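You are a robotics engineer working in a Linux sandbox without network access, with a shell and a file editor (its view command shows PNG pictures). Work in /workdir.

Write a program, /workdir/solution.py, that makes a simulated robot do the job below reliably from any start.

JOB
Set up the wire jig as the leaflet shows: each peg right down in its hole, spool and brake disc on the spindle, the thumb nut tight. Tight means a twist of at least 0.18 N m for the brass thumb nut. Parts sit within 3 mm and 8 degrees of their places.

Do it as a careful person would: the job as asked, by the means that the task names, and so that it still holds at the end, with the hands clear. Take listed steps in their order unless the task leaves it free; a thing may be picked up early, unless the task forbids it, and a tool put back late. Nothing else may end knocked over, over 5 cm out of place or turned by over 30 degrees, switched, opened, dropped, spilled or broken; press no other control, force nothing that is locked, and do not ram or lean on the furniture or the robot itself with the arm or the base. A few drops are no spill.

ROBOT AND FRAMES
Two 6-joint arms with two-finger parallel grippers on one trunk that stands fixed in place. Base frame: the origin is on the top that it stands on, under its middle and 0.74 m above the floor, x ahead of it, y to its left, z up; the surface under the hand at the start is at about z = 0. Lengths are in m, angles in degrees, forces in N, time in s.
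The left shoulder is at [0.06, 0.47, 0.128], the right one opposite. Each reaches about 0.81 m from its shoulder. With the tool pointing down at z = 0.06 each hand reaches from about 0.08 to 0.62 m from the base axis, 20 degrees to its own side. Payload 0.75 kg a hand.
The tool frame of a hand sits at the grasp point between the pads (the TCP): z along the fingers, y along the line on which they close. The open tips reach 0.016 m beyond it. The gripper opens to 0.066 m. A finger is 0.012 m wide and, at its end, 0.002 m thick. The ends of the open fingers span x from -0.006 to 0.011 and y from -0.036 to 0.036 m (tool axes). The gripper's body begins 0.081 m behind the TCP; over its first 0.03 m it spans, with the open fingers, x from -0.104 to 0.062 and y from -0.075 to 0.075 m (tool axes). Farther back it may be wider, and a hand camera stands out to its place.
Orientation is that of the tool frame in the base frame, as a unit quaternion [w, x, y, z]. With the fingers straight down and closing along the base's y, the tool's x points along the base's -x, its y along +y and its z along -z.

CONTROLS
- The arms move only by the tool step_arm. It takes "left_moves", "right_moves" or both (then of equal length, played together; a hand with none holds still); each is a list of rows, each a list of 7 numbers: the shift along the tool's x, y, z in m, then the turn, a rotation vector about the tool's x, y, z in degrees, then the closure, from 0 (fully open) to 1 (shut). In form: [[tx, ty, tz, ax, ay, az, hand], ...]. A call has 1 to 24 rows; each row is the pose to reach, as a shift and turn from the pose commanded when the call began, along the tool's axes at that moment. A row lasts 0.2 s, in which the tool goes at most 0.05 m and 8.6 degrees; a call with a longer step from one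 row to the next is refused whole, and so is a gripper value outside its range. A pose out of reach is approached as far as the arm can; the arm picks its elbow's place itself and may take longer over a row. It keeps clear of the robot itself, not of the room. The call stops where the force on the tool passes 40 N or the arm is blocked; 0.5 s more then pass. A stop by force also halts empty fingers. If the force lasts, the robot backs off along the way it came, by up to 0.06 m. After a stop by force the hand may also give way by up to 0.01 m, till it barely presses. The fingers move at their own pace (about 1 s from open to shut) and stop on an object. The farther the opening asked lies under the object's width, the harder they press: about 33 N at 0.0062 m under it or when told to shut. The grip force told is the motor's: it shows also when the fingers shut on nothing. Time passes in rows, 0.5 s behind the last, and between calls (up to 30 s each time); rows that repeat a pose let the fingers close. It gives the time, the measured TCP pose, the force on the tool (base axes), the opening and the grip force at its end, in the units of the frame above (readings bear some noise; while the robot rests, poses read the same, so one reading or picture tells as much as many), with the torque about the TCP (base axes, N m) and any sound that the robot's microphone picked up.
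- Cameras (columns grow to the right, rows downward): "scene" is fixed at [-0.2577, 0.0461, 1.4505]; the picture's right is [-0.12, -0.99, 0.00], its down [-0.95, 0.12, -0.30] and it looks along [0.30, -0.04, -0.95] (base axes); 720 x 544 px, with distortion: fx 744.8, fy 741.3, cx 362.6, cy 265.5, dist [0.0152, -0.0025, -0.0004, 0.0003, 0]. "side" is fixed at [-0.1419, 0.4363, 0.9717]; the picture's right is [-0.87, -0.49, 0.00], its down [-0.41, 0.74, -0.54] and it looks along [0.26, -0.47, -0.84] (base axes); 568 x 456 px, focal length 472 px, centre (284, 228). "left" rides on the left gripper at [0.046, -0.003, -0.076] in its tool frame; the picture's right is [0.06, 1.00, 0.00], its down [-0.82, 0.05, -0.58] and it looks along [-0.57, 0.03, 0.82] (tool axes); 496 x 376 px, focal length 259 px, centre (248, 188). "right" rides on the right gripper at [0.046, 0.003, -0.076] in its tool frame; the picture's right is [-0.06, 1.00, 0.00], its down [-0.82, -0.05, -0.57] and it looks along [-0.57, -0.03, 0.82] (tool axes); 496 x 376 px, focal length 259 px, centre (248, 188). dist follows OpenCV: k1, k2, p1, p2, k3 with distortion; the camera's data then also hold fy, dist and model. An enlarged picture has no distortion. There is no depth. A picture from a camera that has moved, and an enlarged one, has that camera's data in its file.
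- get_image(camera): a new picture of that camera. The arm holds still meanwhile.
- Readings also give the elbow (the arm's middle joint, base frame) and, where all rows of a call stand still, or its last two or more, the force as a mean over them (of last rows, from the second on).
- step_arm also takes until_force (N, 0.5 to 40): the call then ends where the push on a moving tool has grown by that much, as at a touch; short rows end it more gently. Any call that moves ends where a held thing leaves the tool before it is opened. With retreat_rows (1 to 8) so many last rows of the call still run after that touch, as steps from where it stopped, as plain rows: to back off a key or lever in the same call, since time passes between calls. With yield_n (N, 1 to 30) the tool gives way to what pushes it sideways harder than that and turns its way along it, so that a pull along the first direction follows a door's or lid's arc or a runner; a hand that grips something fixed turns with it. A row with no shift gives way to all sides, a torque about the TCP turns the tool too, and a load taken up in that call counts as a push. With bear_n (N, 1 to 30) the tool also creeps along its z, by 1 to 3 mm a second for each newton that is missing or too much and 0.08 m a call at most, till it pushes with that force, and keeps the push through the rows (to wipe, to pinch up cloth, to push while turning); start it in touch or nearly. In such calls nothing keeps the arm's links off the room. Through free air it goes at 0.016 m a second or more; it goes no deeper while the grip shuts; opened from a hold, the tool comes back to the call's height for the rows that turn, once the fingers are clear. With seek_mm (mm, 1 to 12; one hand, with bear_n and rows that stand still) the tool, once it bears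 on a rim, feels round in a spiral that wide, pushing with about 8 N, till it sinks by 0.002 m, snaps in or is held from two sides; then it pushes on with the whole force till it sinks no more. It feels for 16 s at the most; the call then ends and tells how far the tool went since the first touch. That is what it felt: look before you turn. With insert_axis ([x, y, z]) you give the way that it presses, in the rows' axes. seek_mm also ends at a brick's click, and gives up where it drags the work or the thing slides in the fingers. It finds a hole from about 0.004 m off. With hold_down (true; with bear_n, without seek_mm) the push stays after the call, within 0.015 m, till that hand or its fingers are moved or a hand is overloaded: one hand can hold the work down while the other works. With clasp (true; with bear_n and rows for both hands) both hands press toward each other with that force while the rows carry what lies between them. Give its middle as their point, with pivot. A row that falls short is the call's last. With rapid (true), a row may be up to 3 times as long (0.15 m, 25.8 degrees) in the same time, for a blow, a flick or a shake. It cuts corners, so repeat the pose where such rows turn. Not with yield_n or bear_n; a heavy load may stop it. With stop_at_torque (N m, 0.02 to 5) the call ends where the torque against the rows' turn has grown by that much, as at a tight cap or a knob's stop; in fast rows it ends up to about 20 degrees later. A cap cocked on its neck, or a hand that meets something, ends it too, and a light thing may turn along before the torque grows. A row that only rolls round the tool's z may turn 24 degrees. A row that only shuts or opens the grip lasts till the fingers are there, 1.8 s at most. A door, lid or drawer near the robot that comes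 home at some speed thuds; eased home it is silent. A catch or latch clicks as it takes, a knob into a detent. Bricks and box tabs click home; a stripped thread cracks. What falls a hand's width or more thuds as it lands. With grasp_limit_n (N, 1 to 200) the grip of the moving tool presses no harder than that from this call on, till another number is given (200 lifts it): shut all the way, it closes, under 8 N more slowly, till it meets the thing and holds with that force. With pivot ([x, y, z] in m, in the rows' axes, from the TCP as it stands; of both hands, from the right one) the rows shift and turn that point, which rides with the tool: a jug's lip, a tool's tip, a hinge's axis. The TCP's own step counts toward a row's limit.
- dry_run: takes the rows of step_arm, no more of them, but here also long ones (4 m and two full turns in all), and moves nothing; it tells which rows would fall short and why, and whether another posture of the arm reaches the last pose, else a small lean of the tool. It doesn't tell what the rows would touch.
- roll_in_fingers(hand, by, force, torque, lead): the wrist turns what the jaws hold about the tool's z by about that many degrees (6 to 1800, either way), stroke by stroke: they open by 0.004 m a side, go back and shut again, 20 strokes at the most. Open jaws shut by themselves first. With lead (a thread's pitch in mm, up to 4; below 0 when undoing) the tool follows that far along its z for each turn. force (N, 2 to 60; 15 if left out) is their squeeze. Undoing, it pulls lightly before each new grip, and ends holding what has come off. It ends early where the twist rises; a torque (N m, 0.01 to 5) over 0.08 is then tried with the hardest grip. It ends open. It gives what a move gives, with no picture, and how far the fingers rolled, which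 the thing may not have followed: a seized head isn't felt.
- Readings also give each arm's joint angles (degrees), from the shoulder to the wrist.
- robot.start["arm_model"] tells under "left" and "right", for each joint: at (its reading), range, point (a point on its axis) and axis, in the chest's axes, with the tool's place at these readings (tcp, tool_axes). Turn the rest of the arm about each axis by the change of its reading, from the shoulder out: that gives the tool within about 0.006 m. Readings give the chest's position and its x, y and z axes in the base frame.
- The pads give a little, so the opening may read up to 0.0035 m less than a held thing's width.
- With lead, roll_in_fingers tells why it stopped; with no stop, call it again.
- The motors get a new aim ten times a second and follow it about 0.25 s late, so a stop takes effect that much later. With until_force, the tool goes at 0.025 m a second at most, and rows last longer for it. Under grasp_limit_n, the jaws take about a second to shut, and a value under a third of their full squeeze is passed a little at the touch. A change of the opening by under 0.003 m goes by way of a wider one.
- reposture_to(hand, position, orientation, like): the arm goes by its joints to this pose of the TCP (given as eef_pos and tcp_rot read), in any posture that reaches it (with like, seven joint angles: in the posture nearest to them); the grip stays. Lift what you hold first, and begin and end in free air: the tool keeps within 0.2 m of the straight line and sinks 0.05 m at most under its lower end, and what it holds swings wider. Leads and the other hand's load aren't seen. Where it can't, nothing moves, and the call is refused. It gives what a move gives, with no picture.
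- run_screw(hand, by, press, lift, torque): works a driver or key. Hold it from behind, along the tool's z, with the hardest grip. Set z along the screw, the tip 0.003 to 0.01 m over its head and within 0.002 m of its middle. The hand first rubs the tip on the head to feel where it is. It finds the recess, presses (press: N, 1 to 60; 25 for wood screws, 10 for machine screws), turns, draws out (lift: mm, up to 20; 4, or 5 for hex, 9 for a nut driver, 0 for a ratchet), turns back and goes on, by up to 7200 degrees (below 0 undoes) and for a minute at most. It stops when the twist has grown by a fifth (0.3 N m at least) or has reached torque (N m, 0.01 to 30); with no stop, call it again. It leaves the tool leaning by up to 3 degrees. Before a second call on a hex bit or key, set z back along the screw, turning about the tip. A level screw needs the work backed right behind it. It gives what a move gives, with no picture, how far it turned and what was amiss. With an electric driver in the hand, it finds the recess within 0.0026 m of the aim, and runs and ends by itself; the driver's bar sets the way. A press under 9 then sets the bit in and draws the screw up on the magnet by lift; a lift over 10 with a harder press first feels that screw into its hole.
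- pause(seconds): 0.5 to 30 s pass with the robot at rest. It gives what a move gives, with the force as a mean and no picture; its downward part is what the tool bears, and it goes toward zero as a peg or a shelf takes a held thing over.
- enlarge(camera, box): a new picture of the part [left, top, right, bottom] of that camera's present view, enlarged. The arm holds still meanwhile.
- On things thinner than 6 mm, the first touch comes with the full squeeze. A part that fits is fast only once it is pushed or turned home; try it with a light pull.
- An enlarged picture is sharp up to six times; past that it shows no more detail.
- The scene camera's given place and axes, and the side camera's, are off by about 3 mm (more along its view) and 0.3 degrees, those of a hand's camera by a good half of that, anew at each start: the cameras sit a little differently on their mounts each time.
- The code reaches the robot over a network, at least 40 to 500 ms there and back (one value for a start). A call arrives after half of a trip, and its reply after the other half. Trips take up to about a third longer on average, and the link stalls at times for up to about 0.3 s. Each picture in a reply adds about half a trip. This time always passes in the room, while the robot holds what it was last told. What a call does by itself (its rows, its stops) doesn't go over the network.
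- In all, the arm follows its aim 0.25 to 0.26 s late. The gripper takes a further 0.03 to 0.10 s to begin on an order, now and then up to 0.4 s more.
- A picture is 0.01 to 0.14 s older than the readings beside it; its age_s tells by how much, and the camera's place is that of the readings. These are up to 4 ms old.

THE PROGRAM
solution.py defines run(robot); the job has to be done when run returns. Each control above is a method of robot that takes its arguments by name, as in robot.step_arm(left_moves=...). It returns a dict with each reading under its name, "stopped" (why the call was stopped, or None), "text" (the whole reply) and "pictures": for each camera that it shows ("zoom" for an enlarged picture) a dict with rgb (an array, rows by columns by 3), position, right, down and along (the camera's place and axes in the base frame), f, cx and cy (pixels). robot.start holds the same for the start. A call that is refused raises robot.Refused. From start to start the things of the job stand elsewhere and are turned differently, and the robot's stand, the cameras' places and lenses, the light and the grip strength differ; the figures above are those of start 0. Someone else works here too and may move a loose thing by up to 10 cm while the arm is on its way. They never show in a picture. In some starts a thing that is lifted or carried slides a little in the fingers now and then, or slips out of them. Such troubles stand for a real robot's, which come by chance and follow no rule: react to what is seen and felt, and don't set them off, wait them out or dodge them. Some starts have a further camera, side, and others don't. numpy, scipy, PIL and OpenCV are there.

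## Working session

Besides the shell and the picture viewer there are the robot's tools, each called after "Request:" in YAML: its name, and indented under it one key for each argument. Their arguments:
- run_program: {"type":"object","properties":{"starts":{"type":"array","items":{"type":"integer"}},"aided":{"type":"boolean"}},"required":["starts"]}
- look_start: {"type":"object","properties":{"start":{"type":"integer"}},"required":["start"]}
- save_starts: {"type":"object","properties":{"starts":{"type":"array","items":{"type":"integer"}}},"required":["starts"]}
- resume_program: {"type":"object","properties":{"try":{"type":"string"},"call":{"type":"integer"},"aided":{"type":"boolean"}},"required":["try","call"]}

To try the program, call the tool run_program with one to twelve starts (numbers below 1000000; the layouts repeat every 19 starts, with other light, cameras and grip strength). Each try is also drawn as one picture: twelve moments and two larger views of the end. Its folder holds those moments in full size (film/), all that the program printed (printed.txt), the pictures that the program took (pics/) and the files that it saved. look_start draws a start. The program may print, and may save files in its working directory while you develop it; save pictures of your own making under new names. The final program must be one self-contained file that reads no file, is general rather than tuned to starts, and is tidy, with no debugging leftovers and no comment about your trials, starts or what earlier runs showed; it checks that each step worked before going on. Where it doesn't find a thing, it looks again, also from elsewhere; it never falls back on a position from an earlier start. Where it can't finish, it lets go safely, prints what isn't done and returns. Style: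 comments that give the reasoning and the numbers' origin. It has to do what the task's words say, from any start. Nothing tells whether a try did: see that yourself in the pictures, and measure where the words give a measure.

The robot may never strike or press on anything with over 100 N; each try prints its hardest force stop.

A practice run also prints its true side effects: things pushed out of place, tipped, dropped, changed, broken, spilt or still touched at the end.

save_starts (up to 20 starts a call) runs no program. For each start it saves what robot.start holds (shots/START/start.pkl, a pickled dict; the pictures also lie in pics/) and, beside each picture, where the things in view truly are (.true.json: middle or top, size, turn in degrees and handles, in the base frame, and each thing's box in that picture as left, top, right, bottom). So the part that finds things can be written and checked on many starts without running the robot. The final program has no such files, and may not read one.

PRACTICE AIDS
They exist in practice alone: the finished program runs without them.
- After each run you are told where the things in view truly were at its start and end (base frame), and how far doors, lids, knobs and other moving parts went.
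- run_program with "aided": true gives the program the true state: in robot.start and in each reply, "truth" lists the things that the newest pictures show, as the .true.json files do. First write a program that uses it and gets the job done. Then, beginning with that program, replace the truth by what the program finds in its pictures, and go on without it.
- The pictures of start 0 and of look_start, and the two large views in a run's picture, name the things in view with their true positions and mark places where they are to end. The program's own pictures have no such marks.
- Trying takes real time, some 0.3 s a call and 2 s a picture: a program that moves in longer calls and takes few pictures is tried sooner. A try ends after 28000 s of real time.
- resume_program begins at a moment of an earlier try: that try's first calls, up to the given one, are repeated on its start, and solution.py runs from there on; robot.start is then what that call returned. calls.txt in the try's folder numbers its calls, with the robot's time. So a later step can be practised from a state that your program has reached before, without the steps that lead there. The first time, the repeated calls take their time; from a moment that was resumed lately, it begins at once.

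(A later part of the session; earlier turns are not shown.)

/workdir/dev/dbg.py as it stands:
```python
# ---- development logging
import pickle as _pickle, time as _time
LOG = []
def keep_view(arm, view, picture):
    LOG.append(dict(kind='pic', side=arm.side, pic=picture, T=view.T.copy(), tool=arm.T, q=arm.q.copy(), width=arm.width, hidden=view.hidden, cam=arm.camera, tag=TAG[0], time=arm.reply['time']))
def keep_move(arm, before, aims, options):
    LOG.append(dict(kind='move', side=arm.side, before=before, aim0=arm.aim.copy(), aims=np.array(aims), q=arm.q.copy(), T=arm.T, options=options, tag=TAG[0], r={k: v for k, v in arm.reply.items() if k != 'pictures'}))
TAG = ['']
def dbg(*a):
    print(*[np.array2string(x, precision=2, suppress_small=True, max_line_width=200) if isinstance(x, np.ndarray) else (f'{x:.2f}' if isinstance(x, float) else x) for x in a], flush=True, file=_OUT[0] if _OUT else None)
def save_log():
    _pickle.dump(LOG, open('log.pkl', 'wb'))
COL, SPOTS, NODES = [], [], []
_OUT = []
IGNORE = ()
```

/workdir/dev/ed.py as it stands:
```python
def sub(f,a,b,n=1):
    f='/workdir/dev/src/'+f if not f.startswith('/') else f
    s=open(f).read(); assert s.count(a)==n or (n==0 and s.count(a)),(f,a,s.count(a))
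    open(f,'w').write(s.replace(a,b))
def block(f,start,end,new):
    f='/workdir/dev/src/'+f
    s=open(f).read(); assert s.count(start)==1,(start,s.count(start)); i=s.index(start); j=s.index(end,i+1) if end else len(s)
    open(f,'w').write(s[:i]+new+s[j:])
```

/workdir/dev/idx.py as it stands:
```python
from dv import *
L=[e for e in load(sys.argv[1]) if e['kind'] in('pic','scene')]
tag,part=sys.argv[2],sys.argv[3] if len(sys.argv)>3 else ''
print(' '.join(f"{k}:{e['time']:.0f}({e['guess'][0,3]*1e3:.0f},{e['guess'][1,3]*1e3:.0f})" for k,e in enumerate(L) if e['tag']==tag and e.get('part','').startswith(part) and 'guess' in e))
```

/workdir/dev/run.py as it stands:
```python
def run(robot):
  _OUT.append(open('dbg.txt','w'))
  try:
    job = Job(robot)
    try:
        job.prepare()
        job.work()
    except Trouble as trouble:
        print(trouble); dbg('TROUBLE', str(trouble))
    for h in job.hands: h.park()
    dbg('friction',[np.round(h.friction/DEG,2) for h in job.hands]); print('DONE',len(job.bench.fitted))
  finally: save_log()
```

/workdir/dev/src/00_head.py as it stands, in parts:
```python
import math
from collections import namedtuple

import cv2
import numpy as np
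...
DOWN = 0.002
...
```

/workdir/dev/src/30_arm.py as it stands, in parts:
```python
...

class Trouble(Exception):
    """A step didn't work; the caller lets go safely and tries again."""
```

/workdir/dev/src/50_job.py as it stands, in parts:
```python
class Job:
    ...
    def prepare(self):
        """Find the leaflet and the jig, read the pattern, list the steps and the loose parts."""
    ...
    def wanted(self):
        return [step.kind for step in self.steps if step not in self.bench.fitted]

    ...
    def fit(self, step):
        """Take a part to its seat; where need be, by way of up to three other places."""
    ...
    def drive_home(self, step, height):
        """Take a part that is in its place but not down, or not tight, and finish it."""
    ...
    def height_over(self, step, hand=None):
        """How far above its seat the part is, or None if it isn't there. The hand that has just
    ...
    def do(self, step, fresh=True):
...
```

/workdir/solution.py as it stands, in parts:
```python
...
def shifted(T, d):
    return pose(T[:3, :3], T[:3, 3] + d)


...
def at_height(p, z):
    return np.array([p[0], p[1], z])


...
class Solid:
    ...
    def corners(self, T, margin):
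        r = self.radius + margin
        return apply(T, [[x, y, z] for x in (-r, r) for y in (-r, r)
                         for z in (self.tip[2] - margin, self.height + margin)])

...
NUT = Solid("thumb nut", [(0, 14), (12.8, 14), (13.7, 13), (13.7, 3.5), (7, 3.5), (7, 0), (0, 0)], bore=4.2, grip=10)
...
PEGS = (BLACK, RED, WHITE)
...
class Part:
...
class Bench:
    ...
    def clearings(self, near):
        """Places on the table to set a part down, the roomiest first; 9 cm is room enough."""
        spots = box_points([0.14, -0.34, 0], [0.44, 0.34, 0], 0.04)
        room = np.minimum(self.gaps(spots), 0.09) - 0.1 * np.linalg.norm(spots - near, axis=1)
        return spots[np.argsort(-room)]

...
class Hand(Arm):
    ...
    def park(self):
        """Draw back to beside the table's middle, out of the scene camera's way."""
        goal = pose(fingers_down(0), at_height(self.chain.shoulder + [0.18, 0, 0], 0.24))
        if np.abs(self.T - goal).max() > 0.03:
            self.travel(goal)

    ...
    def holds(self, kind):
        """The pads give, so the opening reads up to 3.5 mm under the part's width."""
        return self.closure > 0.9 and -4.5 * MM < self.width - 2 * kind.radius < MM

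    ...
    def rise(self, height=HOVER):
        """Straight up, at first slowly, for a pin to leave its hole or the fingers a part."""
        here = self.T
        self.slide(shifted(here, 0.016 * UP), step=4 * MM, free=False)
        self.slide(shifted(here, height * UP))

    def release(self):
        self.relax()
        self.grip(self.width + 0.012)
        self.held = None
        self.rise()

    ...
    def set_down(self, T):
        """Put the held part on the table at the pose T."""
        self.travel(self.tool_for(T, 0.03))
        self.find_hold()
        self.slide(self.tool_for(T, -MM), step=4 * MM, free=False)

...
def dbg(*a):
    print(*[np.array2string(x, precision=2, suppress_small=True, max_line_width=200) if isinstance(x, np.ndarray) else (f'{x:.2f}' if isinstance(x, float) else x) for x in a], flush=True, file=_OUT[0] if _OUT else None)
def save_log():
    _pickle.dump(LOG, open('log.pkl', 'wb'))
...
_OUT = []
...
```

```bash
cd /workdir/dev; cat src/40_hand.py
```

```text
# The gripper's body in the tool's frame, in mm: the fingers' rail, the box opposite the
# camera, and the camera. Together they make up the extent that the robot's data give.
BODY = np.vstack([box_points([-30, -75, -111], [30, 75, -81], 16),
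                  box_points([-112, -25, -143], [-64, 25, -95], 16),
                  box_points([36, -12, -100], [62, 12, -72], 14)]) * MM
LEANS = [sign * lean * DEG for lean in (0, 8, 16, 24, 32, 40, 45, 50, 90, 130, 140) for sign in (1, -1)][1:]
DETOURS = [(0, 0), (0.03, 0), (0.03, 0.04), (0.07, 0.03), (0.07, 0.1), (0.14, 0.08), (0.1, 0.2), (0.14, -0.08)]


# `taken` and `put` are the part's poses at both ends, turned about its axis to suit the hand.
Plan = namedtuple("Plan", "cost hand hold taken put")


def hand_points(width):
    """Points on the gripper. A finger's end is 8 x 2 mm; it grows by about 0.3 mm a mm."""
    finger = np.vstack([box_points([-1.5 - 0.27 * s, 0, 16 - s], [6.5 + 0.27 * s, 2 + 0.3 * s, 16 - s], 8)
                        for s in (0, 5, 11, 18, 27, 38, 50, 64, 80)]) * MM + [0, width / 2, 0]
    return np.vstack([finger, finger * [1, -1, 1], BODY])


def hold_of(kind, lean):
    """A part's pose in the tool's frame when the fingers lean that much from its axis. The nut
    is held on the axis of the wrist, which is to turn it."""
    R, pad = fingers_down(0, lean), PAD * [kind is not NUT, 1, 1]
    return inverse(pose(R, kind.grip * UP - R @ pad))


def opening_for(kind, spare):
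    return min(FULL_OPENING, 2 * (kind.radius + spare))


class Hand(Arm):
    """An arm that knows the bench: it finds its way round things, and picks and fits parts."""

    def __init__(self, robot, side, bench):
        super().__init__(robot, side)
        self.bench, self.held = bench, None     # the held Part's pose is in the tool's frame
        self.doubted = np.zeros(3)

    # ---- finding ways

    def bearing(self, point):
        d = point - self.chain.shoulder
        return math.atan2(d[1], d[0])

    def room(self, q, width, load=True, but=()):
        """The least clearance of hand, load and forearm, beyond an allowance for errors that
        grows from 1 mm at the fingertips to 7 mm at the body."""
        T, joints, _ = self.chain.frames(q + self.joint_errors(q))
        points = hand_points(width)
        if self.held is not None and load:
            points = np.vstack([points, self.held.kind.corners(self.held.T, 0)])
        links = np.vstack([np.linspace(joints[2], joints[4], 7), np.linspace(joints[4], joints[5], 3)])
        need = np.r_[0.6 * MM + 0.06 * np.linalg.norm(points - PAD, axis=1), [0.045] * len(links)]
        points = np.vstack([apply(T, points), links]) + self.errors[12:15]
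        return (np.minimum(self.bench.gaps(points, but), points[:, 2]) - need).min()

    def travel(self, goal):
        """Swing to a pose in free air, by the first detour (up, and in towards the shoulder)
        that leaves 15 mm of room, or as much as its ends have."""
        ends, width = (self.q, self.joints_for(goal)), max(self.width, (1 - self.closure) * FULL_OPENING)
        if ends[1] is None:
            raise Trouble("the arm doesn't reach there")
        enough = min(0.015, *(self.room(q, width) - 2 * MM for q in ends))
        best, most = None, min(0, enough - 3 * MM)
        for rise, inward in DETOURS:
            stops = [self.joints_for(shifted(T, rise * UP - inward * heading(self.bearing(T[:3, 3]))), q)
                     for T, q in zip((self.T, goal), ends)]
            if stops[0] is None or stops[1] is None:
                continue
            stops, path = [ends[0], *stops, ends[1]] if rise else ends, []
            for a, b in zip(stops, stops[1:]):
                A, B = self.chain.forward(a), self.chain.forward(b)
                n = math.ceil(max(np.linalg.norm(A[:3, 3] - B[:3, 3]) / 0.03, np.abs(b - a).max() / (6 * DEG)) + 0.5)
                path += list(np.linspace(a, b, n + 1)[1:])
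            room = min(self.room(q, width) for q in path)
            if room > most:
                best, most = path, room
            if room > enough:
                break
        if best is None:
            raise Trouble("there is no free way")
        self.follow(best)

    def park(self):
        """Draw back to beside the table's middle, out of the scene camera's way."""
        goal = pose(fingers_down(0), at_height(self.chain.shoulder + [0.18, 0, 0], 0.24))
        if np.abs(self.T - goal).max() > 0.03:
            self.travel(goal)

    def face(self, point, distance, turn=0.0, lean=0.0, room=0.015):
        """Bring the camera to look at a point, turned and leaning about as asked; False if it can't."""
        for less, more in [(1, 0), (1, 12), (0.5, 0), (0.5, 15), (1, -15), (0, 15), (0, 30), (0, -25)]:
            for aside in (0, 40, -40, 90, -90):
                R = fingers_down(self.bearing(point) + less * turn + aside * DEG, lean + more * DEG)
                goal = pose(R, point - R @ (distance * self.camera[:3, 2] + self.camera[:3, 3]))
                q = self.joints_for(goal)
                if q is not None and self.room(q, FULL_OPENING) > room:
                    self.travel(goal)
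                    return True
        return False

    def best_turn(self, place, hold, width, bound, but=()):
        """(cost, pose) for the best turn, about its own axis, of a part at the pose `place` that
        the hand has in `hold`; the pose is None if none costs under `bound`. Upright fingers, a
        straight wrist, room round the hand and an arm that isn't stretched out are cheap."""
        options, best = [], None
        for k in range(24):
            T = place @ spin(k * 15 * DEG)
            tool = T @ inverse(hold)
            tilt = angle_between(tool[:3, 2], -UP)
            if tilt < 52 * DEG and abs(tool[2, 1]) < 0.1:
                twist = wrap(math.atan2(tool[1, 1], tool[0, 1]) - math.pi / 2 - self.bearing(tool[:3, 3]))
                options.append((tilt / (40 * DEG) + abs(twist) / math.pi, T, tool))
        for cost, T, tool in sorted(options, key=lambda option: option[0]):
            q = self.joints_for(tool) if cost < bound else None
            if q is None or self.joints_for(shifted(tool, HOVER * UP)) is None:
                continue
            room = self.room(q, width, load=False, but=but)
            stretch = np.linalg.norm(tool[:3, 3] - WRIST_TO_TCP * tool[:3, 2] - self.chain.shoulder)
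            cost += 0.5 * max(0, 1 - room / (2 * MM)) + max(0, stretch - 0.565) / 0.04 + max(0, 1 - q[4] / (35 * DEG))
            if room > 0 and cost < bound:
                bound, best = cost, T
        return bound, best

    def plan(self, part, target):
        """The cheapest Plan to take a part to a target pose in one grip, or None."""
        kind, best, bound = part.kind, None, 9.0
        # Fingers that take a lying part askew need 2 mm more to clear the ground.
        start, end = (shifted(T, 2 * MM * tipped(T) * UP) for T in (part.T, target))
        for lean in [0] if kind is NUT and target[2, 3] > PLATE_Z else LEANS:
            hold = hold_of(kind, lean)
            first, taken = self.best_turn(start, hold, opening_for(kind, 8 * MM), bound, [part])
            if taken is not None:
                first += 0.4 * (stands(end) and lean > 35 * DEG)    # the camera would hardly see the hole
                second, put = self.best_turn(end, hold, opening_for(kind, 5 * MM), bound - first, [part])
                if put is not None:
                    bound = first + second
                    best = Plan(bound, self, hold, taken, pose(put[:3, :3], target[:3, 3]))
        dbg('plan', self.side, kind.name, bound, None if best is None else math.atan2(-best.hold[0, 2], -best.hold[2, 2]) / DEG)  # DBG
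        return best

    # ---- seeing

    def sight(self, doubt=3 * MM):
        """Look, and learn the arm's errors from the plate's holes. Gives the view, or None."""
        view = self.look()
        found = camera_from_holes(view, self.bench.holes, doubt)
        if found is None:
            dbg('sight none')  # DBG
            return None
        before = view.T  # DBG
        self.learn(*found[:2])
        view.T = self.T @ self.camera
        tip = inverse(self.camera) @ [0, 0, .03, 1]; dbg('sight', found[2], ((found[0] - before) @ tip)[:3] * 1e3, ((found[0] - view.T) @ tip)[:3] * 1e3)  # DBG
        return view

    def calibrate(self):
        """See the plate from five sides; the first look may be 25 mm off."""
        middle, doubt, seen = self.bench.jig[:3, 3], 0.025, 0
        for distance, turn, lean in [(0.26, 0, -15), (0.2, 50, 0), (0.2, -50, 15), (0.22, 0, 20), (0.18, 0, -20),
                                     (0.24, 25, 0), (0.24, -25, 0)]:
            if seen < 5 and self.face(middle, distance, turn * DEG, lean * DEG, room=0.01 + doubt):
                if self.sight(doubt) is not None:
                    doubt, seen = 6 * MM, seen + 1
        if seen < 3:
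            raise Trouble(f"the {self.side} hand's camera doesn't find the plate")

    def close_up(self, kind, T, margin, masked=True):
        """The edges in a picture enlarged round a part, blurred by 0.25 mm against the grain."""
        view = self.look(self.frame(self.blank).box_round(kind.corners(T, margin)))
        view.hidden *= masked
        LOG[-1].update(part=kind.name, guess=T.copy(), masked=masked)  # DBG
        return Edges(view, np.clip(0.25 * MM * view.f[0] / np.linalg.norm(T[:3, 3] - view.eye), 1.2, 2.2))

    def find_hold(self):
        """See how the part sits in the fingers; it can slide along them and turn between them."""
        kind = self.held.kind
        edges = self.close_up(kind, self.T @ self.held.T, 6 * MM, masked=False)
        score, T = edges.fit(kind, self.T @ self.held.T, [8 * MM, MM, 6 * MM, 0, 20 * DEG, 0], self.T[:3, :3])
        new = inverse(self.T) @ T; dbg('hold', score, (apply(new, kind.tip) - apply(self.held.T, kind.tip)) * 1e3, math.atan2(-new[0, 2], -new[2, 2]) / DEG, self.width * 1e3)  # DBG
        if score > WORTH_A_LOOK:
            self.held.T = inverse(self.T) @ T

    def height_over(self, step):
        """How far above its seat the part shows, or None if it isn't there."""
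        edges = self.close_up(step.kind, step.T, 0.012)
        down = edges.fit(step.kind.head, step.T, [0.8 * MM, 0.8 * MM, MM, 0, 0, 0])
        up = edges.fit(step.kind.head, shifted(step.T, 6 * MM * UP), [0.8 * MM, 0.8 * MM, 5 * MM, 0, 0, 0])
        dbg('seated', step.kind.name, down[0], (down[1] - step.T)[:3, 3] * 1e3, up[0], (up[1] - step.T)[:3, 3] * 1e3, coloured_like(edges.view, step.kind, down[1]), self.reply['time'])  # DBG
        score, T = up if up[0] > down[0] + 0.05 else down
        return T[2, 3] - step.T[2, 3] if score > WORTH_A_LOOK and coloured_like(edges.view, step.kind, T) else None

    # ---- handling

    def holds(self, kind):
        """The pads give, so the opening reads up to 3.5 mm under the part's width."""
        return self.closure > 0.9 and -4.5 * MM < self.width - 2 * kind.radius < MM

    def check_grip(self):
        if not self.holds(self.held.kind):
            raise Trouble(f"the {self.held.kind.name} has slipped")

    def grasp(self, part, hold, taken):
        """Shut the fingers on a part, as planned for it at the pose `taken`."""
        kind, goal = part.kind, taken @ inverse(hold)
        self.closure = 1 - opening_for(kind, 8 * MM) / FULL_OPENING
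        self.travel(shifted(goal, HOVER * UP))
        seen = refit(self.close_up(kind, part.T, 0.012), kind, part.T, 4 * MM)
        dbg('refit', seen.score, (seen.middle - part.middle) * 1e3)  # DBG
        if seen.score > WORTH_A_LOOK:
            goal = shifted(goal, seen.middle - part.middle)
        elif apart(part.middle, self.doubted) > 3 * MM:     # a second time there, the light is to blame
            self.doubted = part.middle
            raise Trouble(f"the {kind.name} is no longer where it was")
        above = shifted(goal, 0.022 * UP)
        self.slide(above)
        self.settle(above, PAD, 1.5 * MM)
        self.slide(goal, step=6 * MM)
        self.settle(goal, PAD, MM)
        dbg('at grasp', self.miss(goal, PAD) * 1e3)  # DBG
        if np.linalg.norm(self.miss(goal, PAD)) > 4 * MM:
            raise Trouble(f"the fingers don't get round the {kind.name}")
        self.relax()
        self.grip(0, grasp_limit_n=200)
        if not self.holds(kind):
            raise Trouble(f"the fingers didn't shut on the {kind.name}")
        self.held = Part(kind, hold.copy())
        self.held.T[[0, 2], 3] += (self.T[:3, :3].T @ self.miss(goal, PAD))[[0, 2]]

    def rise(self, height=HOVER):
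        """Straight up, at first slowly, for a pin to leave its hole or the fingers a part."""
        here = self.T
        self.slide(shifted(here, 0.016 * UP), step=4 * MM, free=False)
        self.slide(shifted(here, height * UP))

    def release(self):
        self.relax()
        self.grip(self.width + 0.012)
        self.held = None
        self.rise()

    def tool_for(self, T, rise=0.0):
        """The tool's pose that puts the held part at the pose T, or that much above it."""
        return shifted(T, rise * UP) @ inverse(self.held.T)

    def offset(self, T):
        """How far the held part's lower end is from where the pose T has it."""
        return -self.miss(self.tool_for(T), apply(self.held.T, self.held.kind.tip))

    def set_down(self, T):
        """Put the held part on the table at the pose T."""
        self.travel(self.tool_for(T, 0.03))
        self.find_hold()
        self.slide(self.tool_for(T, -MM), step=4 * MM, free=False)

    def thread(self, seat, depth):
        """Bring the held part to the mouth of its hole, or the spindle's end, `depth` above its
        seat, and down. A move lands about 0.6 mm off by chance and the chamfers catch 0.8 mm,
        so the part is dabbed down till it sinks; each miss makes the hole less likely there."""
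        spots, bias = box_points([-5, -5, 0], [5, 5, 0], 0.25) * MM, np.zeros(3)
        r = np.linalg.norm(spots, axis=1)
        belief = np.exp(-0.5 * (r / (0.6 * MM)) ** 2) + 0.03 * np.exp(-0.5 * (r / (2 * MM)) ** 2)
        self.travel(self.tool_for(seat, depth + 0.025))
        for dab in range(MOST_DABS):
            if dab % 5 == 0:
                seat = self.line_up(seat, depth)
            aim = spots[cv2.GaussianBlur(belief.reshape(41, 41), (0, 0), 2.5).argmax()]
            self.slide(shifted(self.tool_for(seat, depth + 6 * MM), aim - bias), step=5 * MM)
            for press in (6, 9, 12):    # the joints' friction can hold the hand some mm above its aim
                self.slide(shifted(self.tool_for(seat, depth - press * MM), aim - bias), step=3 * MM, free=False)
                sunk = depth - self.offset(seat)[2]
                dbg('dab', dab, aim[:2] * 1e3, (self.offset(seat) - depth * UP) * 1e3, self.reply[self.side + '_contact_force'])  # DBG
                if sunk > 3.5 * MM or self.reply[self.side + "_contact_force"][2] > (7 if sunk < 1.5 * MM else 12):
                    break
            landed = at_height(self.offset(seat), 0)
            if sunk > 3.5 * MM and self.push_home(shifted(seat, landed)):
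                return seat
            bias += 0.25 * (landed - aim)
            belief *= 1 - 0.8 / (1 + np.exp((np.linalg.norm(spots - landed, axis=1) - 0.7 * MM) / (0.2 * MM)))
        raise Trouble(f"the {self.held.kind.name} doesn't go in")

    def line_up(self, seat, depth):
        """Just over the mouth, look at the plate and at the part in the fingers. Gives the seat,
        turned anew if the part has so shifted that the hand would touch something."""
        self.slide(self.tool_for(seat, depth + 0.014))
        self.check_grip()
        self.sight()
        self.find_hold()
        kind, width = self.held.kind, opening_for(self.held.kind, 5 * MM)
        q = self.joints_for(self.tool_for(seat))
        if q is None or self.room(q, width, load=False) < -1.5 * MM:
            _, seat = self.best_turn(seat, self.held.T, width, 9.0)
            if seat is None:
                raise Trouble(f"the {kind.name} has shifted too far in the fingers")
            self.travel(self.tool_for(seat, depth + 0.025))
        return seat

    def push_home(self, seat):
        """Lower a part that has entered till it rests; True if it is then seen to be down."""
        for press in (3, 6, 9):
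            self.slide(self.tool_for(seat, -press * MM), step=4 * MM, free=False)
            dbg('push', self.offset(seat) * 1e3, self.reply[self.side + '_contact_force'])  # DBG
            if self.offset(seat)[2] < 1.5 * MM:
                break
        self.find_hold()
        return self.offset(seat)[2] < 3 * MM

    def slips(self, angle, friction):
        """Roll on; True if the nut stops. Fingers that went on slipping round
        it would walk off it."""
        try:
            twist = self.roll(angle, stop_at_torque=0.12) - friction
            dbg('twist', twist, self.reply[self.side + '_contact_force'])  # DBG
            return twist > 0.15
        except Trouble:
            dbg('slip stop', self.reply['stopped'][:70], self.q[5] / DEG, self.width * 1e3)  # DBG
            return True

    def tighten(self, friction):
        """Roll on by 2 degrees at a time, to a twist of 0.32 N m beyond the wrist's friction. Where
        the grip slips before that, 0.26 will do: the 0.18 asked for and twice the readings' noise."""
        twists, most = [0.0], 0.0
        try:
            for angle in self.aim[5] + np.arange(3, 40, 2) * DEG:
                twists.append(self.roll(angle) - friction)
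                most = max(most, np.mean(twists[-2:]))
                if most > 0.32:
                    break
        except Trouble:
            pass
        dbg('tight' if most > 0.26 else 'not tight', np.array(twists))  # DBG
        return most > 0.26

    def screw_down(self, seat):
        """Run the nut, which is held on the spindle, down in strokes of the wrist. Till it is
        snug, a grip that slips at about 0.3 N m guards the thread."""
        def sweep(step):
            q = self.q.copy()
            while abs(q[5] + step) < 160 * DEG and self.room(np.r_[q[:5], q[5] + step], WIDE, load=False) > 0:
                q[5] += step
            return q[5]

        def centred():
            return pose(fingers_down(math.atan2(self.T[1, 1], self.T[0, 1]) - math.pi / 2),
                        seat[:3, 3] + (NUT.grip + PAD[2] + left) * UP)

        low, high = sweep(-5 * DEG), sweep(5 * DEG)
        run = THREAD_PITCH * max(high - low, 1) / (2 * math.pi)
        left, frictions = np.clip(self.offset(seat)[2], 0, THREAD_RUN), []
        self.grip(0, grasp_limit_n=RUNNING_GRIP)
        self.held, snug = None, self.slips(high, 0.25)
        for _ in range(math.ceil(2.5 * THREAD_RUN / run)):
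            self.relax()
            self.grip(WIDE)
            self.settle(centred(), PAD, 3 * MM)
            frictions.append(-self.roll(low))
            goal = centred()
            self.settle(goal, PAD, 0.8 * MM, tries=2)
            self.relax()
            self.grip(0, grasp_limit_n=200 if snug else RUNNING_GRIP)
            dbg('stroke', snug, left * 1e3, self.miss(goal, PAD) * 1e3, self.width * 1e3, frictions[-1], low / DEG, high / DEG)  # DBG
            if not self.holds(NUT):
                raise Trouble("the fingers didn't shut on the thumb nut")
            if not snug:
                self.slide(shifted(self.T, -1.5 * MM * UP), free=False)     # a thread takes only if pressed
                snug, left = self.slips(high, np.mean(frictions)), max(0, left - run)
            elif self.tighten(np.mean(frictions)):
                return
            else:
                snug = False
        raise Trouble("the thumb nut doesn't come tight")
```

```bash
cd /workdir/dev; cat src/50_job.py; cat st.sh; cat ed.py; cat build.sh
```

```text
class Job:
    def __init__(self, robot):
        self.robot = robot
        self.bench = Bench([Chain(robot.start, side).shoulder for side in ("left", "right")])
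        self.hands = [Hand(robot, side, self.bench) for side in ("left", "right")]
        self.fixed = {name: View(robot.start["pictures"][name]) for name in ("scene", "side")
                      if name in robot.start["pictures"] and name not in IGNORE}
        self.steps, self.misses = [], 0     # the steps are Parts at their seats, in the leaflet's order

    def enlarge(self, camera, box):
        picture = self.robot.enlarge(camera=camera, box=box)["pictures"]["zoom"]
        LOG.append(dict(kind='scene', pic=picture, tag=TAG[0], camera=camera))  # DBG
        return View(picture)

    def overview(self, camera="scene"):
        """The table from above at 0.7 mm a pixel, joined from a fixed camera's ninths."""
        for hand in self.hands:
            hand.park()
        whole, views = self.fixed[camera], []
        table = whole.project(box_points([*AREA[0], 0], [*AREA[1], 0], 0.04))
        for corner in box_points([0, 0, 0], [0.64, 0.64, 0], 0.33)[:, :2]:
            low, high = corner * whole.size, (corner + 0.36) * whole.size
            if ((table > low) & (table < high)).all(1).sum() > 8:
                views.append(self.enlarge(camera, [float(v) for v in (*low, *high)]))
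        return self.bench.veil(from_above(views, *AREA, 0.7 * MM), [link for hand in self.hands for link in hand.links()])

    def from_hand(self, hand, point):
        """The table round a point from above, joined from the quarters of a hand's camera."""
        hand.closure = 0.0
        if not hand.face(point, 0.3, lean=-25 * DEG):
            return None
        size = hand.frame(hand.blank).size
        views = [hand.look([float(v) for v in (*(corner * size), *((corner + 0.54) * size))])
                 for corner in box_points([0, 0, 0], [0.46, 0.46, 0], 1)[:, :2]]
        return self.bench.veil(from_above(views, point[:2] - 0.2, point[:2] + 0.2, 0.7 * MM), [])

    def use(self, hand, calibrated=True):
        for other in self.hands:
            if other is not hand:
                other.park()
        if calibrated and len(hand.sightings) < 3:
            TAG[0] = 'calibrate'  # DBG
            hand.calibrate()
            dbg('errors', hand.side, hand.errors[:6] / DEG, hand.errors[12:15] * 1e3)  # DBG
        return hand

    def nearest_hand(self, point):
        return min(self.hands, key=lambda hand: apart(hand.chain.shoulder, point))

    # ---- what is to be done

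    def seek_jig(self):
        """The trunk's head may hide the jig from the scene camera; then the others look."""
        for camera in list(self.fixed)[1:]:
            if (jig := find_jig(self.overview(camera))) is not None:
                return jig
        for point in sorted(SEARCH_POINTS, key=lambda point: abs(point[1])):
            for hand in self.hands:
                plan = self.from_hand(self.use(hand, calibrated=False), point)
                if plan is not None and (jig := find_jig(plan)) is not None:
                    return jig
        raise Trouble("the jig isn't to be found")

    def anchor(self, plan):
        """A slanting view, or one from an arm whose errors are unknown, places the jig only to
        1 or 2 cm. Seen from it, the arms' feet then seem displaced; it is moved till they aren't.
        The scene camera has errors of its own, so it is also moved by what a part seems off there."""
        def move_jig(move):
            bench.jig = move @ bench.jig
            for hand in self.hands:
                hand.reckon(move)
            dbg('anchor', bench.jig[:3, 3] * 1e3, math.atan2(bench.jig[1, 0], bench.jig[0, 0]) / DEG)  # DBG

        bench, feet = self.bench, np.array([self.use(hand).chain.shoulder for hand in self.hands])
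        for _ in range(3):
            move_jig(level_fit(feet + [at_height(hand.errors[12:14], 0) for hand in self.hands], feet))
        bench.take_in(plan, [BLACK, RED, DISC])
        for part in bench.loose[:4]:
            if part in bench.loose and (seen := self.inspect(part, 0.024)):
                move_jig(upright(at_height(part.middle - seen.middle, 0)))
                break
        bench.loose = []

    def panel_views(self, leaflets):
        """Enlarged views of the leaflet's last picture, each with the leaflet's pose in it."""
        def box(view, leaflet):
            panel = apply(leaflet, PANEL.points)
            return view.box_round(np.vstack([panel + 0.015, panel - 0.015]))

        for camera, leaflet in leaflets.items():
            yield self.enlarge(camera, box(self.fixed[camera], leaflet)), leaflet
        for hand in self.hands[::-1]:
            middle = apply(self.bench.leaflet, [0, 0.12, 0])
            if self.use(hand).face(middle, 0.36, -0.6 * hand.bearing(middle), 15 * DEG):
                view = hand.look()
                if (leaflet := find_leaflet(view)) is not None:
                    self.bench.leaflet = leaflet
                    yield hand.look(box(view, leaflet)), leaflet

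    def prepare(self):
        """Find the leaflet and the jig, read the pattern, list the steps and the loose parts."""
        bench = self.bench
        TAG[0] = 'prepare'  # DBG
        leaflets = {camera: T for camera, view in self.fixed.items() if (T := find_leaflet(view)) is not None}
        if 'leaflet' in IGNORE: leaflets = {}  # DBG
        bench.leaflet = next(iter(leaflets.values()), None)
        plan = self.overview()
        jig = find_jig(plan)
        bench.jig = self.seek_jig() if jig is None else jig
        if bench.leaflet is None:       # till it is found, it is taken to stand right behind the jig
            bench.leaflet = pose(LEAFLET_AXES, at_height(bench.jig[:3, 3] + [0.11, 0, 0], LEAFLET_Z))
        if jig is None:
            self.anchor(plan)
        pattern = next(filter(None, (read_pattern(*sight) for sight in self.panel_views(leaflets))), None)
        if pattern is None:
            raise Trouble("the leaflet can't be read")
        dbg('pattern', {k: v.name[0] for k, v in pattern.items()}, bench.jig[:3, 3] * 1e3)  # DBG
        self.steps = [Part(kind, upright(bench.holes[hole])) for kind in PEGS for hole in pattern if pattern[hole] is kind]
        height = COLLAR_Z
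        for kind in (SPOOL, DISC, NUT):
            self.steps.append(Part(kind, upright(at_height(bench.spindle[:3, 3], height))))
            height += kind.height
        for _ in self.searches(plan):       # a part that isn't listed couldn't be kept clear of
            if not bench.lacking(self.wanted(), LIKELY):
                break

    def wanted(self):
        return [step.kind for step in self.steps if step not in self.bench.fitted]

    # ---- finding the parts

    def searches(self, plan):
        """List the loose parts anew from an overview, then add what the hands' cameras show,
        first where most was hidden. Yields after each view."""
        def shown(point):
            return plan.shows(plan.project(point + box_points([-0.1, -0.1, 0], [0.1, 0.1, 0], 0.02))).mean()

        bench = self.bench
        TAG[0] = 'search'  # DBG
        bench.loose = [part for part in bench.loose if not plan.shows(plan.project(part.kind.corners(part.T, 0))).all()]
        bench.take_in(plan, self.wanted())
        yield
        for point in sorted(SEARCH_POINTS, key=shown):
            close = self.from_hand(self.use(self.nearest_hand(point)), point)
            if close is not None:
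                bench.take_in(close, self.wanted())
                yield

    def inspect(self, part, reach=0.014):
        """Look at a listed part from close by, and correct or drop its entry."""
        hand, seen = self.use(self.nearest_hand(part.middle)), None
        TAG[0] = 'locate'  # DBG
        hand.closure = 0.0
        if hand.face(part.middle, 0.17, (0, 60, -60)[self.misses % 3] * DEG):
            seen = self.bench.identify(hand.close_up(part.kind, part.T, reach + 0.01), part, reach)
        self.misses = 0 if seen else self.misses + 1        # the next look is from another side
        self.bench.correct(part, seen)
        return seen

    def locate(self, kind):
        """A loose part of the kind. One that has fallen on the jig comes first: it is in the way."""
        def best_listed(tries):
            for _ in range(tries):
                parts = [part for part in self.bench.loose if part.kind is kind]
                if parts and (seen := self.inspect(max(parts, key=urgency))):
                    return seen
            return None

        def urgency(part):
            return part.score + 0.3 * (self.bench.level(part.middle) == PLATE_Z)

        if seen := best_listed(1):
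            return seen
        for _ in self.searches(self.overview()):
            if seen := best_listed(4):
                return seen
        raise Trouble(f"no {kind.name} is to be found")

    # ---- fitting them

    def best_plan(self, part, targets):
        plans = [hand.plan(part, target) for target in targets for hand in self.hands]
        return min(filter(None, plans), key=lambda plan: plan.cost, default=None)

    def route(self, part, seat):
        """A Plan to take a part to its seat. Failing a handy one (a fallen part has to be taken
        askew), it is first stood in a free hole or on the table, or else laid down anew."""
        kind, bench = part.kind, self.bench
        direct = self.best_plan(part, [seat])
        if direct and (direct.cost < 3.6 or stands(part.T)):
            return direct
        clearing = next(place for place in bench.clearings(part.middle) if apart(place, part.middle) > 0.02)
        standing = [upright(clearing)]
        if kind in PEGS:
            gaps = bench.gaps(bench.holes + 0.012 * UP, but=[part], slabs=False)
            standing = [upright(hole) for hole in bench.holes[gaps > 0.018][np.argsort(-gaps[gaps > 0.018])[:8]]
                        if apart(hole, part.middle) > 0.01]
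        plan = min(filter(None, [direct, self.best_plan(part, standing)]), key=lambda plan: plan.cost, default=None)
        if plan:
            return plan
        options = []
        for target in [lying(kind, k * math.pi / 4, clearing) for k in range(8)]:
            first = self.best_plan(part, [target])
            second = first and self.best_plan(Part(kind, target), [seat, *standing[:2]])
            options += [(first.cost + second.cost, first)] if second else []
        if not options:
            raise Trouble(f"the {kind.name} can't be reached as it lies")
        return min(options, key=lambda option: option[0])[1]

    def fit(self, step):
        """Take a part to its seat; where need be, by way of up to three other places."""
        kind, bench = step.kind, self.bench
        for _ in range(4):
            part = self.locate(kind)
            _, hand, hold, taken, put = self.route(part, step.T)
            self.use(hand)
            TAG[0] = 'pick'  # DBG
            hand.grasp(part, hold, taken)
            bench.loose.remove(part)
            hand.rise()
            hand.check_grip()
            TAG[0] = 'thread'  # DBG
            home = np.allclose(put[:3, 3], step.T[:3, 3])
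            if kind in PEGS and stands(put):
                hand.thread(put, -kind.tip[2])
            elif home:
                start = shifted(put, THREAD_RUN * (kind is NUT) * UP)
                hand.thread(start, COLLAR_Z + SPINDLE.height - start[2, 3])
                if kind is NUT:
                    hand.screw_down(put)
            else:
                hand.set_down(put)
            hand.release()
            if home:
                return hand
            bench.loose.append(Part(kind, put))
        raise Trouble(f"no good grip on the {kind.name} was found")

    def drive_home(self, step, height):
        """Take a part that is in its place but not down, or not tight, and finish it."""
        part = Part(step.kind, shifted(step.T, height * UP))
        plan = self.best_plan(part, [part.T])
        if plan is None:
            raise Trouble(f"the {step.kind.name} can't be reached")
        hand, seat = self.use(plan.hand), shifted(plan.taken, -height * UP)
        hand.grasp(part, plan.hold, plan.taken)
        if step.kind is NUT:
            hand.screw_down(seat)
        else:
            hand.push_home(seat)
        hand.release()
        return hand

    def height_over(self, step, hand=None):
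        """How far above its seat the part is, or None if it isn't there. The hand that has just
        let it go looks first; a bad sign is checked from two other sides."""
        TAG[0] = 'verify'  # DBG
        turns = (0, 55) if hand is None else (None, 0, 55)
        hand, heights = self.use(hand or self.hands[step.kind not in PEGS]), []
        for turn in turns:
            hand.closure = 0.0
            if turn is None or hand.face(step.middle, 0.17, turn * DEG, 10 * DEG):
                hand.sight()
                height = hand.height_over(step)
                if height is not None and height < DOWN:
                    return height
                heights += [] if height is None else [height]
        return min(heights, default=None)

    def let_go(self):
        """After trouble: put down what a hand still holds, and get the hands up."""
        for hand in self.hands:
            try:
                if hand.held is not None and hand.holds(hand.held.kind):
                    hand.rise(0.065)
                    kind, T = hand.held.kind, hand.T @ hand.held.T
                    place = self.bench.clearings(T[:3, 3])[0]
                    T = shifted(T, place - at_height(T[:3, 3], kind.corners(T, 0)[:, 2].min()))
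                    hand.set_down(T)
                    self.bench.loose.append(Part(kind, T))
            except Trouble as trouble:
                print(trouble); dbg("TROUBLE", str(trouble))
            hand.held = None
            if hand.closure > 0.9 or hand.T[2, 3] < 0.09:
                hand.release()

    def do(self, step, fresh=True):
        for attempt in range(4):
            try:
                dbg('==', step.kind.name, attempt, max(h.reply['time'] for h in self.hands))  # DBG
                hand, height = None, None if fresh and not attempt else self.height_over(step)
                if height is None:
                    hand = self.fit(step)
                elif height >= DOWN or step.kind is NUT:
                    hand = self.drive_home(step, height)
                if hand is not None:
                    height = self.height_over(step, hand)
                if height is not None and height < DOWN:
                    self.bench.fitted.append(step)
                    return True
            except Trouble as trouble:
                print(trouble); dbg("TROUBLE", str(trouble))
                self.let_go()
        return False

    def work(self):
        """The steps in their order. Nothing goes on the spindle over a missing part. What later
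        work may have disturbed is looked at once more."""
        fitted = self.bench.fitted
        for step in self.steps:
            if not self.do(step) and step.kind not in PEGS:
                break
        for step in [step for step in fitted if step.kind in PEGS]:
            height = self.height_over(step, self.hands[0])
            if height is None or height >= DOWN:
                fitted.remove(step)
                self.do(step, fresh=False)
#!/bin/bash
# summary of a run's dbg
for d in /workdir/runs/$1; do echo "## $d"; python3 - $d <<'P'
import sys,re
L=open(sys.argv[1]+'/dbg.txt').read().split('\n'); cur=None; out=[]
for l in L:
    if l.startswith('=='): cur=dict(n=l[3:],dabs=set(),idn=0,loose=0,tr=[],sc=[]); out.append(cur)
    elif cur is None: continue
    elif l.startswith('dab'): cur['dabs'].add(l.split()[1])
    elif l.startswith('identify'): cur['idn']+=1
    elif l.startswith('loose'): cur['loose']+=1
    elif l.startswith('TROUBLE'): cur['tr'].append(l[8:80])
print(' | '.join(f"{c['n']} d{len(c['dabs'])}"+(f" i{c['idn']}" if c['idn']!=1 else '')+(f" s{c['loose']}" if c['loose'] else '')+''.join(' !'+t for t in c['tr']) for c in out))
for l in L:
    if l.startswith(('tight','not tight')): print(l[:220])
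P
done
def sub(f,a,b,n=1):
    f='/workdir/dev/src/'+f if not f.startswith('/') else f
    s=open(f).read(); assert s.count(a)==n or (n==0 and s.count(a)),(f,a,s.count(a))
    open(f,'w').write(s.replace(a,b))
def block(f,start,end,new):
    f='/workdir/dev/src/'+f
    s=open(f).read(); assert s.count(start)==1,(start,s.count(start)); i=s.index(start); j=s.index(end,i+1) if end else len(s)
    open(f,'w').write(s[:i]+new+s[j:])
#!/bin/bash
# usage: build.sh [extra file]  -> dev build with debug lines
cd /workdir/dev
( for f in src/*.py; do cat $f; echo; echo; done; cat dbg.py 2>/dev/null; [ -n "$1" ] && cat $1 ) > lib.py
cp lib.py ../solution.py
```

```bash
cd /workdir/dev; ./st.sh '019*'; python3 idx.py 019_start9 locate brake; grep -n -A8 "== brake" ../runs/019_start9/dbg.txt | cut -c1-250 | head -20; grep -A60 "== brake" ../runs/019_start54/dbg.txt | cut -c1-160 | head -60
```

```text
## /workdir/runs/019_start5
black peg 0 14.20 d1 | black peg 0 85.00 d1 | red peg 0 120.80 d1 | red peg 0 155.40 d1 | red peg 0 187.90 d1 | white peg 0 223.00 d1 | white peg 0 258.10 d1 | white peg 0 293.90 d1 | white peg 0 328.50 d1 | spool 0 363.00 d1 | brake disc 0 429.90 d1 | thumb nut 0 462.60 d1
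tight [0.   0.06 0.1  0.14 0.2  0.22 0.3  0.32 0.3  0.31 0.29 0.2  0.19 0.15 0.16 0.17 0.21 0.22 0.21 0.25]
## /workdir/runs/019_start54
black peg 0 11.60 d3 | black peg 0 79.00 d1 | red peg 0 110.20 d1 | red peg 0 140.10 d1 | red peg 0 170.70 d1 | white peg 0 200.90 d1 | white peg 0 231.60 d1 | white peg 0 261.60 d1 | white peg 0 293.10 d1 | spool 0 323.60 d1 | brake disc 0 382.50 d1 | thumb nut 0 439.30 d1
tight [0.   0.21 0.18 0.21 0.07 0.2  0.16 0.15 0.21 0.2  0.16 0.27 0.15 0.3  0.46]
## /workdir/runs/019_start7
black peg 0 11.30 d4 | black peg 0 81.90 d1 | red peg 0 111.20 d1 | red peg 0 141.60 d1 | red peg 0 170.10 d2 | white peg 0 203.20 d4 | white peg 0 242.20 d1 | white peg 0 274.40 d1 | white peg 0 304.00 d1 | spool 0 333.20 d1 | brake disc 0 405.70 d1 | thumb nut 0 437.40 d1
tight [0.   0.32 0.37]
## /workdir/runs/019_start9
black peg 0 12.20 d1 | black peg 0 87.40 d1 | red peg 0 122.20 d1 | red peg 0 157.90 d3 | red peg 0 200.50 d3 | white peg 0 245.20 d2 | white peg 0 285.60 d1 | white peg 0 319.60 d2 | white peg 0 358.30 d1 | spool 0 395.10 d1 | brake disc 0 461.40 d2 i2 s1 | thumb nut 0 520.00 d1
tight [0.   0.22 0.19 0.26 0.32 0.27 0.31 0.37]
90:466(282,-250) 100:486(199,-305)
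164:== brake disc 0 461.40
165-identify brake disc [0. 0. 0. 0. 0. 0. 0. 0. 0. 0.] [-5.26 -1.95  0.  ]
166-block 0.68 [308.61 231.39  21.  ]
167-block 0.52 [208.12  13.15  21.  ]
168-block 0.51 [ 207.74 -103.47   21.  ]
169-block 0.46 [561.71 485.99  21.  ]
170-loose thu0.71(331,-348,1) bra0.71(199,-305,1)
171-identify brake disc [0.63] [-0.11  0.68  0.  ]
172-plan left brake disc 9.00 None
== brake disc 0 382.50
identify brake disc [0.7] [-0.08  0.3   0.  ]
plan left brake disc 9.00 None
plan right brake disc 2.73 -16.00
refit 0.92 [ 0.29 -0.91  0.  ]
at grasp [-0.45  0.48 -0.58]
sight 7 [-0.2   0.08 -0.05] [-0.17  0.06 -0.08]
hold 0.75 [ 0.43  0.02 -0.33] -16.92 34.00
dab 0 [0. 0.] [ 0.18 -0.23 -6.88] [0.1, 2.2, 3.2]
push [0.12 0.72 0.39] [-0.9, 3.3, 10.3]
hold 0.70 [-0.16 -0.01 -0.03] -17.68 34.00
sight 8 [-0.06  0.22 -0.28] [-0.07  0.17 -0.25]
seated brake disc 0.78 [ 0.53 -0.05  0.33] 0.78 [ 0.51 -0.05  1.12] True 439.30
== thumb nut 0 439.30
identify thumb nut [0.55 0.38] [-0.42 -0.02  0.  ]
plan left thumb nut 9.00 None
plan right thumb nut 0.06 -0.00
refit 0.44 [0.64 0.49 0.  ]
at grasp [-0.37  0.25  0.  ]
sight 4 [-0.1   0.27 -0.34] [-0.11  0.27 -0.33]
hold 0.55 [ 0.99 -0.01 -2.5 ] 0.17 26.20
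dab 0 [0. 0.] [-0.02 -0.16 -6.57] [0.4, 2.6, 5.7]
push [-0.05  0.01  1.42] [0.2, -2.2, 14.9]
hold 0.57 [ 0.59  0.03 -0.75] 0.40 26.20
twist -0.15 [0.2, -2.7, 14.7]
stroke False 7.00 [-0.9  -0.42 -1.24] 27.10 0.12 -155.61 159.39
twist -0.03 [-0.6, 0.2, 7.1]
stroke False 5.91 [-0.36 -0.11 -0.48] 26.20 0.07 -155.61 159.39
twist -0.01 [0.9, -0.1, 8.7]
stroke False 4.81 [ 0.28  0.39 -0.39] 27.10 0.09 -155.61 159.39
twist -0.03 [1.1, -0.4, 8.6]
stroke False 3.72 [-0.46 -0.55  0.12] 26.50 0.12 -155.61 159.39
twist 0.07 [-1.0, -4.1, 4.8]
stroke False 2.63 [-1.36 -1.27 -0.16] 26.90 0.02 -155.61 159.39
twist 0.01 [-0.7, 0.3, 1.1]
stroke False 1.53 [1.05 1.23 0.04] 27.10 0.03 -155.61 159.39
twist 0.01 [0.2, 0.1, 6.4]
stroke False 0.44 [ 0.15  0.22 -0.34] 26.20 0.10 -155.61 159.39
slip stop stopped in row 9 (right hand): the torque grew by the amount asked; th 16.39 25.20
stroke True 0.00 [-0.69 -0.51 -0.71] 26.70 0.05 -155.61 159.39
tight [0.   0.21 0.18 0.21 0.07 0.2  0.16 0.15 0.21 0.2  0.16 0.27 0.15 0.3  0.46]
sight 5 [0.41 0.42 0.  ] [ 0.04  0.06 -0.02]
seated thumb nut 0.42 [ 0.17 -0.05  1.  ] 0.46 [0.53 0.03 1.98] True 611.30
sight none
seated black peg 0.00 [0. 0. 0.] 0.00 [0. 0. 6.] False 622.80
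sight 7 [-0.29 -0.18 -0.03] [-0.27 -0.17 -0.02]
seated black peg 0.72 [ 0.5  -0.66 -0.41] 0.57 [0.07 0.49 1.  ] True 627.80
sight 8 [-0.09 -0.15  0.03] [-0.09 -0.13  0.02]
seated black peg 0.70 [ 0.51 -0.66 -0.31] 0.44 [0.06 0.79 1.  ] True 627.80
sight 9 [-0.14 -0.31  0.05] [-0.14 -0.28  0.05]
seated red peg 0.00 [0. 0. 0.] 0.00 [0. 0. 6.] False 627.80
sight 9 [-0.06 -0.09 -0.01] [-0.05 -0.08 -0.02]
seated red peg 0.77 [ 0.   -0.54 -0.75] 0.50 [-0.21  0.8   1.  ] True 631.40
sight 10 [-0.1  -0.18  0.04] [-0.09 -0.15  0.03]
seated red peg 0.80 [ 0.24 -0.37 -0.49] 0.66 [-0.79  0.27  1.  ] True 631.40
sight 8 [-0.07 -0.23 -0.13] [-0.06 -0.2  -0.13]
seated red peg 0.67 [-0.13  0.5   0.25] 0.23 [-0.39  0.79  1.  ] True 631.40
sight 10 [-0.06 -0.22  0.03] [-0.05 -0.2   0.03]
seated white peg 0.73 [-0.15 -0.1   0.05] 0.76 [-0.48  0.64  1.  ] True 631.40
sight 8 [-0.08 -0.31  0.  ] [-0.07 -0.28 -0.01]
```

```bash
cd /workdir/dev; cat cu.py idn.py idx.py mv.py; nproc
```

```text
from dv import *
L=[e for e in load(sys.argv[1]) if e['kind'] in('pic','scene')]
K={k.name:k for k in (*PEGS,SPOOL,DISC,NUT)}
ims=[]
for k in sys.argv[3:]:
    e=L[int(k)]; v=view_of(e); kind=K[e['part']]; T=e['guess']
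    E=Edges(v,np.clip(0.25*MM*v.f[0]/np.linalg.norm(T[:3,3]-v.eye),1.2,2.2)); s,F=E.fit(kind,T,[.014,.014,0,0,0,0]); ok=coloured_like(v,kind,F)
    ims.append(draw(v,[(kind,F)],E,f"{k} {s:.2f} {ok} {np.array(COL)}"))
mont(ims,'/tmp/m.png',int(sys.argv[2]))
from dv import *
L=[e for e in load(sys.argv[1]) if e['kind'] in('pic','scene')]
K={k.name:k for k in (*PEGS,SPOOL,DISC,NUT)}
B=Bench([[.06,.47,.128],[.06,-.47,.128]]); ims=[]
for k in sys.argv[3:]:
    e=L[int(k)]; v=view_of(e); kind=K[e['part']]; T=e['guess']; B.level=lambda p:(0.021 if T[2,2]>.9 and sys.argv[1]!='016_start3' else 0)
    E=Edges(v,np.clip(0.25*MM*v.f[0]/np.linalg.norm(T[:3,3]-v.eye),1.2,2.2)); p=B.identify(E,Part(kind,T),.014)
    ims.append(draw(v,[(kind.shown(p.T),p.T)] if p else [],E,f"{k} {p and p.score}"))
mont(ims,'/tmp/m.png',int(sys.argv[2]),372,282)
from dv import *
L=[e for e in load(sys.argv[1]) if e['kind'] in('pic','scene')]
tag,part=sys.argv[2],sys.argv[3] if len(sys.argv)>3 else ''
print(' '.join(f"{k}:{e['time']:.0f}({e['guess'][0,3]*1e3:.0f},{e['guess'][1,3]*1e3:.0f})" for k,e in enumerate(L) if e['tag']==tag and e.get('part','').startswith(part) and 'guess' in e))
from dv import *
L=[e for e in load(sys.argv[1]) if e['kind']=='move']; t0,t1=float(sys.argv[2]),float(sys.argv[3])
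for e in L:
    r=e['r']; s=e['side']
    if t0<=r['time']<=t1:
        print(f"{r['time']:.1f} {e['tag']} n{len(e['aims'])} {e['options'] or ''} tcp",e['T'][:3,3]*1e3,'q',np.round(e['q']/DEG,1),'aim-q',np.round((e['aims'][-1]-e['q'])/DEG,1),'w%.1f g%.0f'%(r[s+'_grip_width']*1e3,r[s+'_finger_force']),'F',r[s+'_contact_force'],'tz',r[s+'_ft_torque'][2],(r['stopped'] or '')[:60])
2
```

```bash
cd /workdir/dev; python3 cu.py 019_start9 2 90 100; cat ../runs/019_start9/printed.txt | head; ls ../runs/019_start9 | head -20
```

```text
DONE 12
calls.txt
dbg.txt
film
film.png
log.pkl
pics
printed.txt
solution.py
```

View /tmp/m.png

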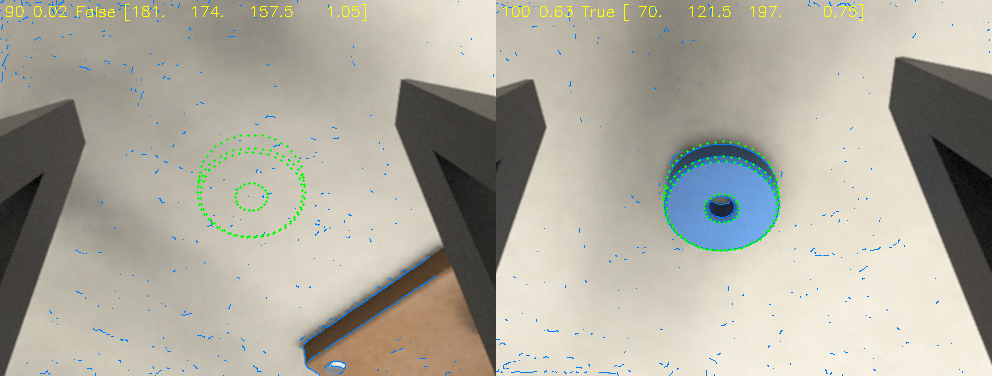

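```bash
cd /workdir/dev
python3 - <<'E'
from ed import *
block('50_job.py','    def let_go(self):','    def do(self','''    def put_aside(self, hand):
        """Set what the hand holds down on a clear place, turned as it is."""
        hand.rise(0.065)
        kind, T = hand.held.kind, hand.T @ hand.held.T
        place = self.bench.clearings(T[:3, 3])[0]
        T = shifted(T, place - at_height(T[:3, 3], kind.corners(T, 0)[:, 2].min()))
        hand.set_down(T)
        self.bench.loose.append(Part(kind, T))

    def let_go(self):
        """After trouble: put down what a hand still holds, and get the hands up."""
        for hand in self.hands:
            if hand.held is not None and hand.holds(hand.held.kind):
                with reported():
                    self.put_aside(hand)
            hand.held = None
            if hand.closure > 0.9 or hand.T[2, 3] < 0.09:
                with reported():
                    hand.release()

''')
block('50_job.py','    def do(self',None,'''    def do(self, step, fresh=True):
        """Up to four attempts at a step, each from what is then seen at its seat."""
        for attempt in range(4):
            with reported():
                dbg('==', step.kind.name, attempt, max(h.reply['time'] for h in self.hands))  # DBG
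                hand, height = None, None if fresh and not attempt else self.height_over(step)
                if height is None:
                    hand = self.fit(step)
                elif height >= DOWN or step.kind is NUT:
                    hand = self.drive_home(step, height)
                if hand is not None:
                    height = self.height_over(step, hand)
                if height is not None and height < DOWN:
                    self.bench.fitted.append(step)
                    return True
            self.let_go()
        return False

    def work(self):
        """The steps in their order. Nothing goes on the spindle over a missing part. What later
        work may have disturbed is looked at once more."""
        fitted = self.bench.fitted
        for step in self.steps:
            if not self.do(step) and step.kind not in PEGS:
                break
        for step in [step for step in fitted if step.kind in PEGS]:
            height = self.height_over(step, self.hands[0])
            if height is None or height >= DOWN:
                fitted.remove(step)
                self.do(step, fresh=False)
''')
sub('30_arm.py','''class Trouble(Exception):
    """A step didn't work; the caller lets go safely and tries again."""
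''','''class Trouble(Exception):
    """A step didn't work; the caller lets go safely and tries again."""


@contextmanager
def reported():
    """Trouble ends the block, is printed, and the work goes on after it."""
    try:
        yield
    except Trouble as trouble:
        print(f"Trouble: {trouble}.")
        dbg("TROUBLE", str(trouble))  # DBG
''')
sub('00_head.py','from collections import namedtuple\n','from collections import namedtuple\nfrom contextlib import contextmanager\n')
open('src/60_run.py','w').write('''def run(robot):
    job = Job(robot)
    with reported():
        job.prepare()
        job.work()
    job.let_go()
    for hand in job.hands:
        with reported():
            hand.park()
    if not job.steps:
        print("Not done: no part was fitted.")
    elif job.wanted():
        print("Not done:", ", ".join(kind.name for kind in job.wanted()))
    else:
        print("All parts are seen in their places, and the thumb nut is tight.")
''')
open('run.py','w').write('''_run = run
def run(robot):
  _OUT.append(open('dbg.txt','w'))
  try: _run(robot)
  finally: save_log()
''')
E
./build.sh run.py; python3 -c "import ast;ast.parse(open('/workdir/solution.py').read())"; df -h /workdir | tail -1; du -sh ../runs/019_start9
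```

```text
/dev/vda        252G  3.9G   78G   5% /
153M	../runs/019_start9
```

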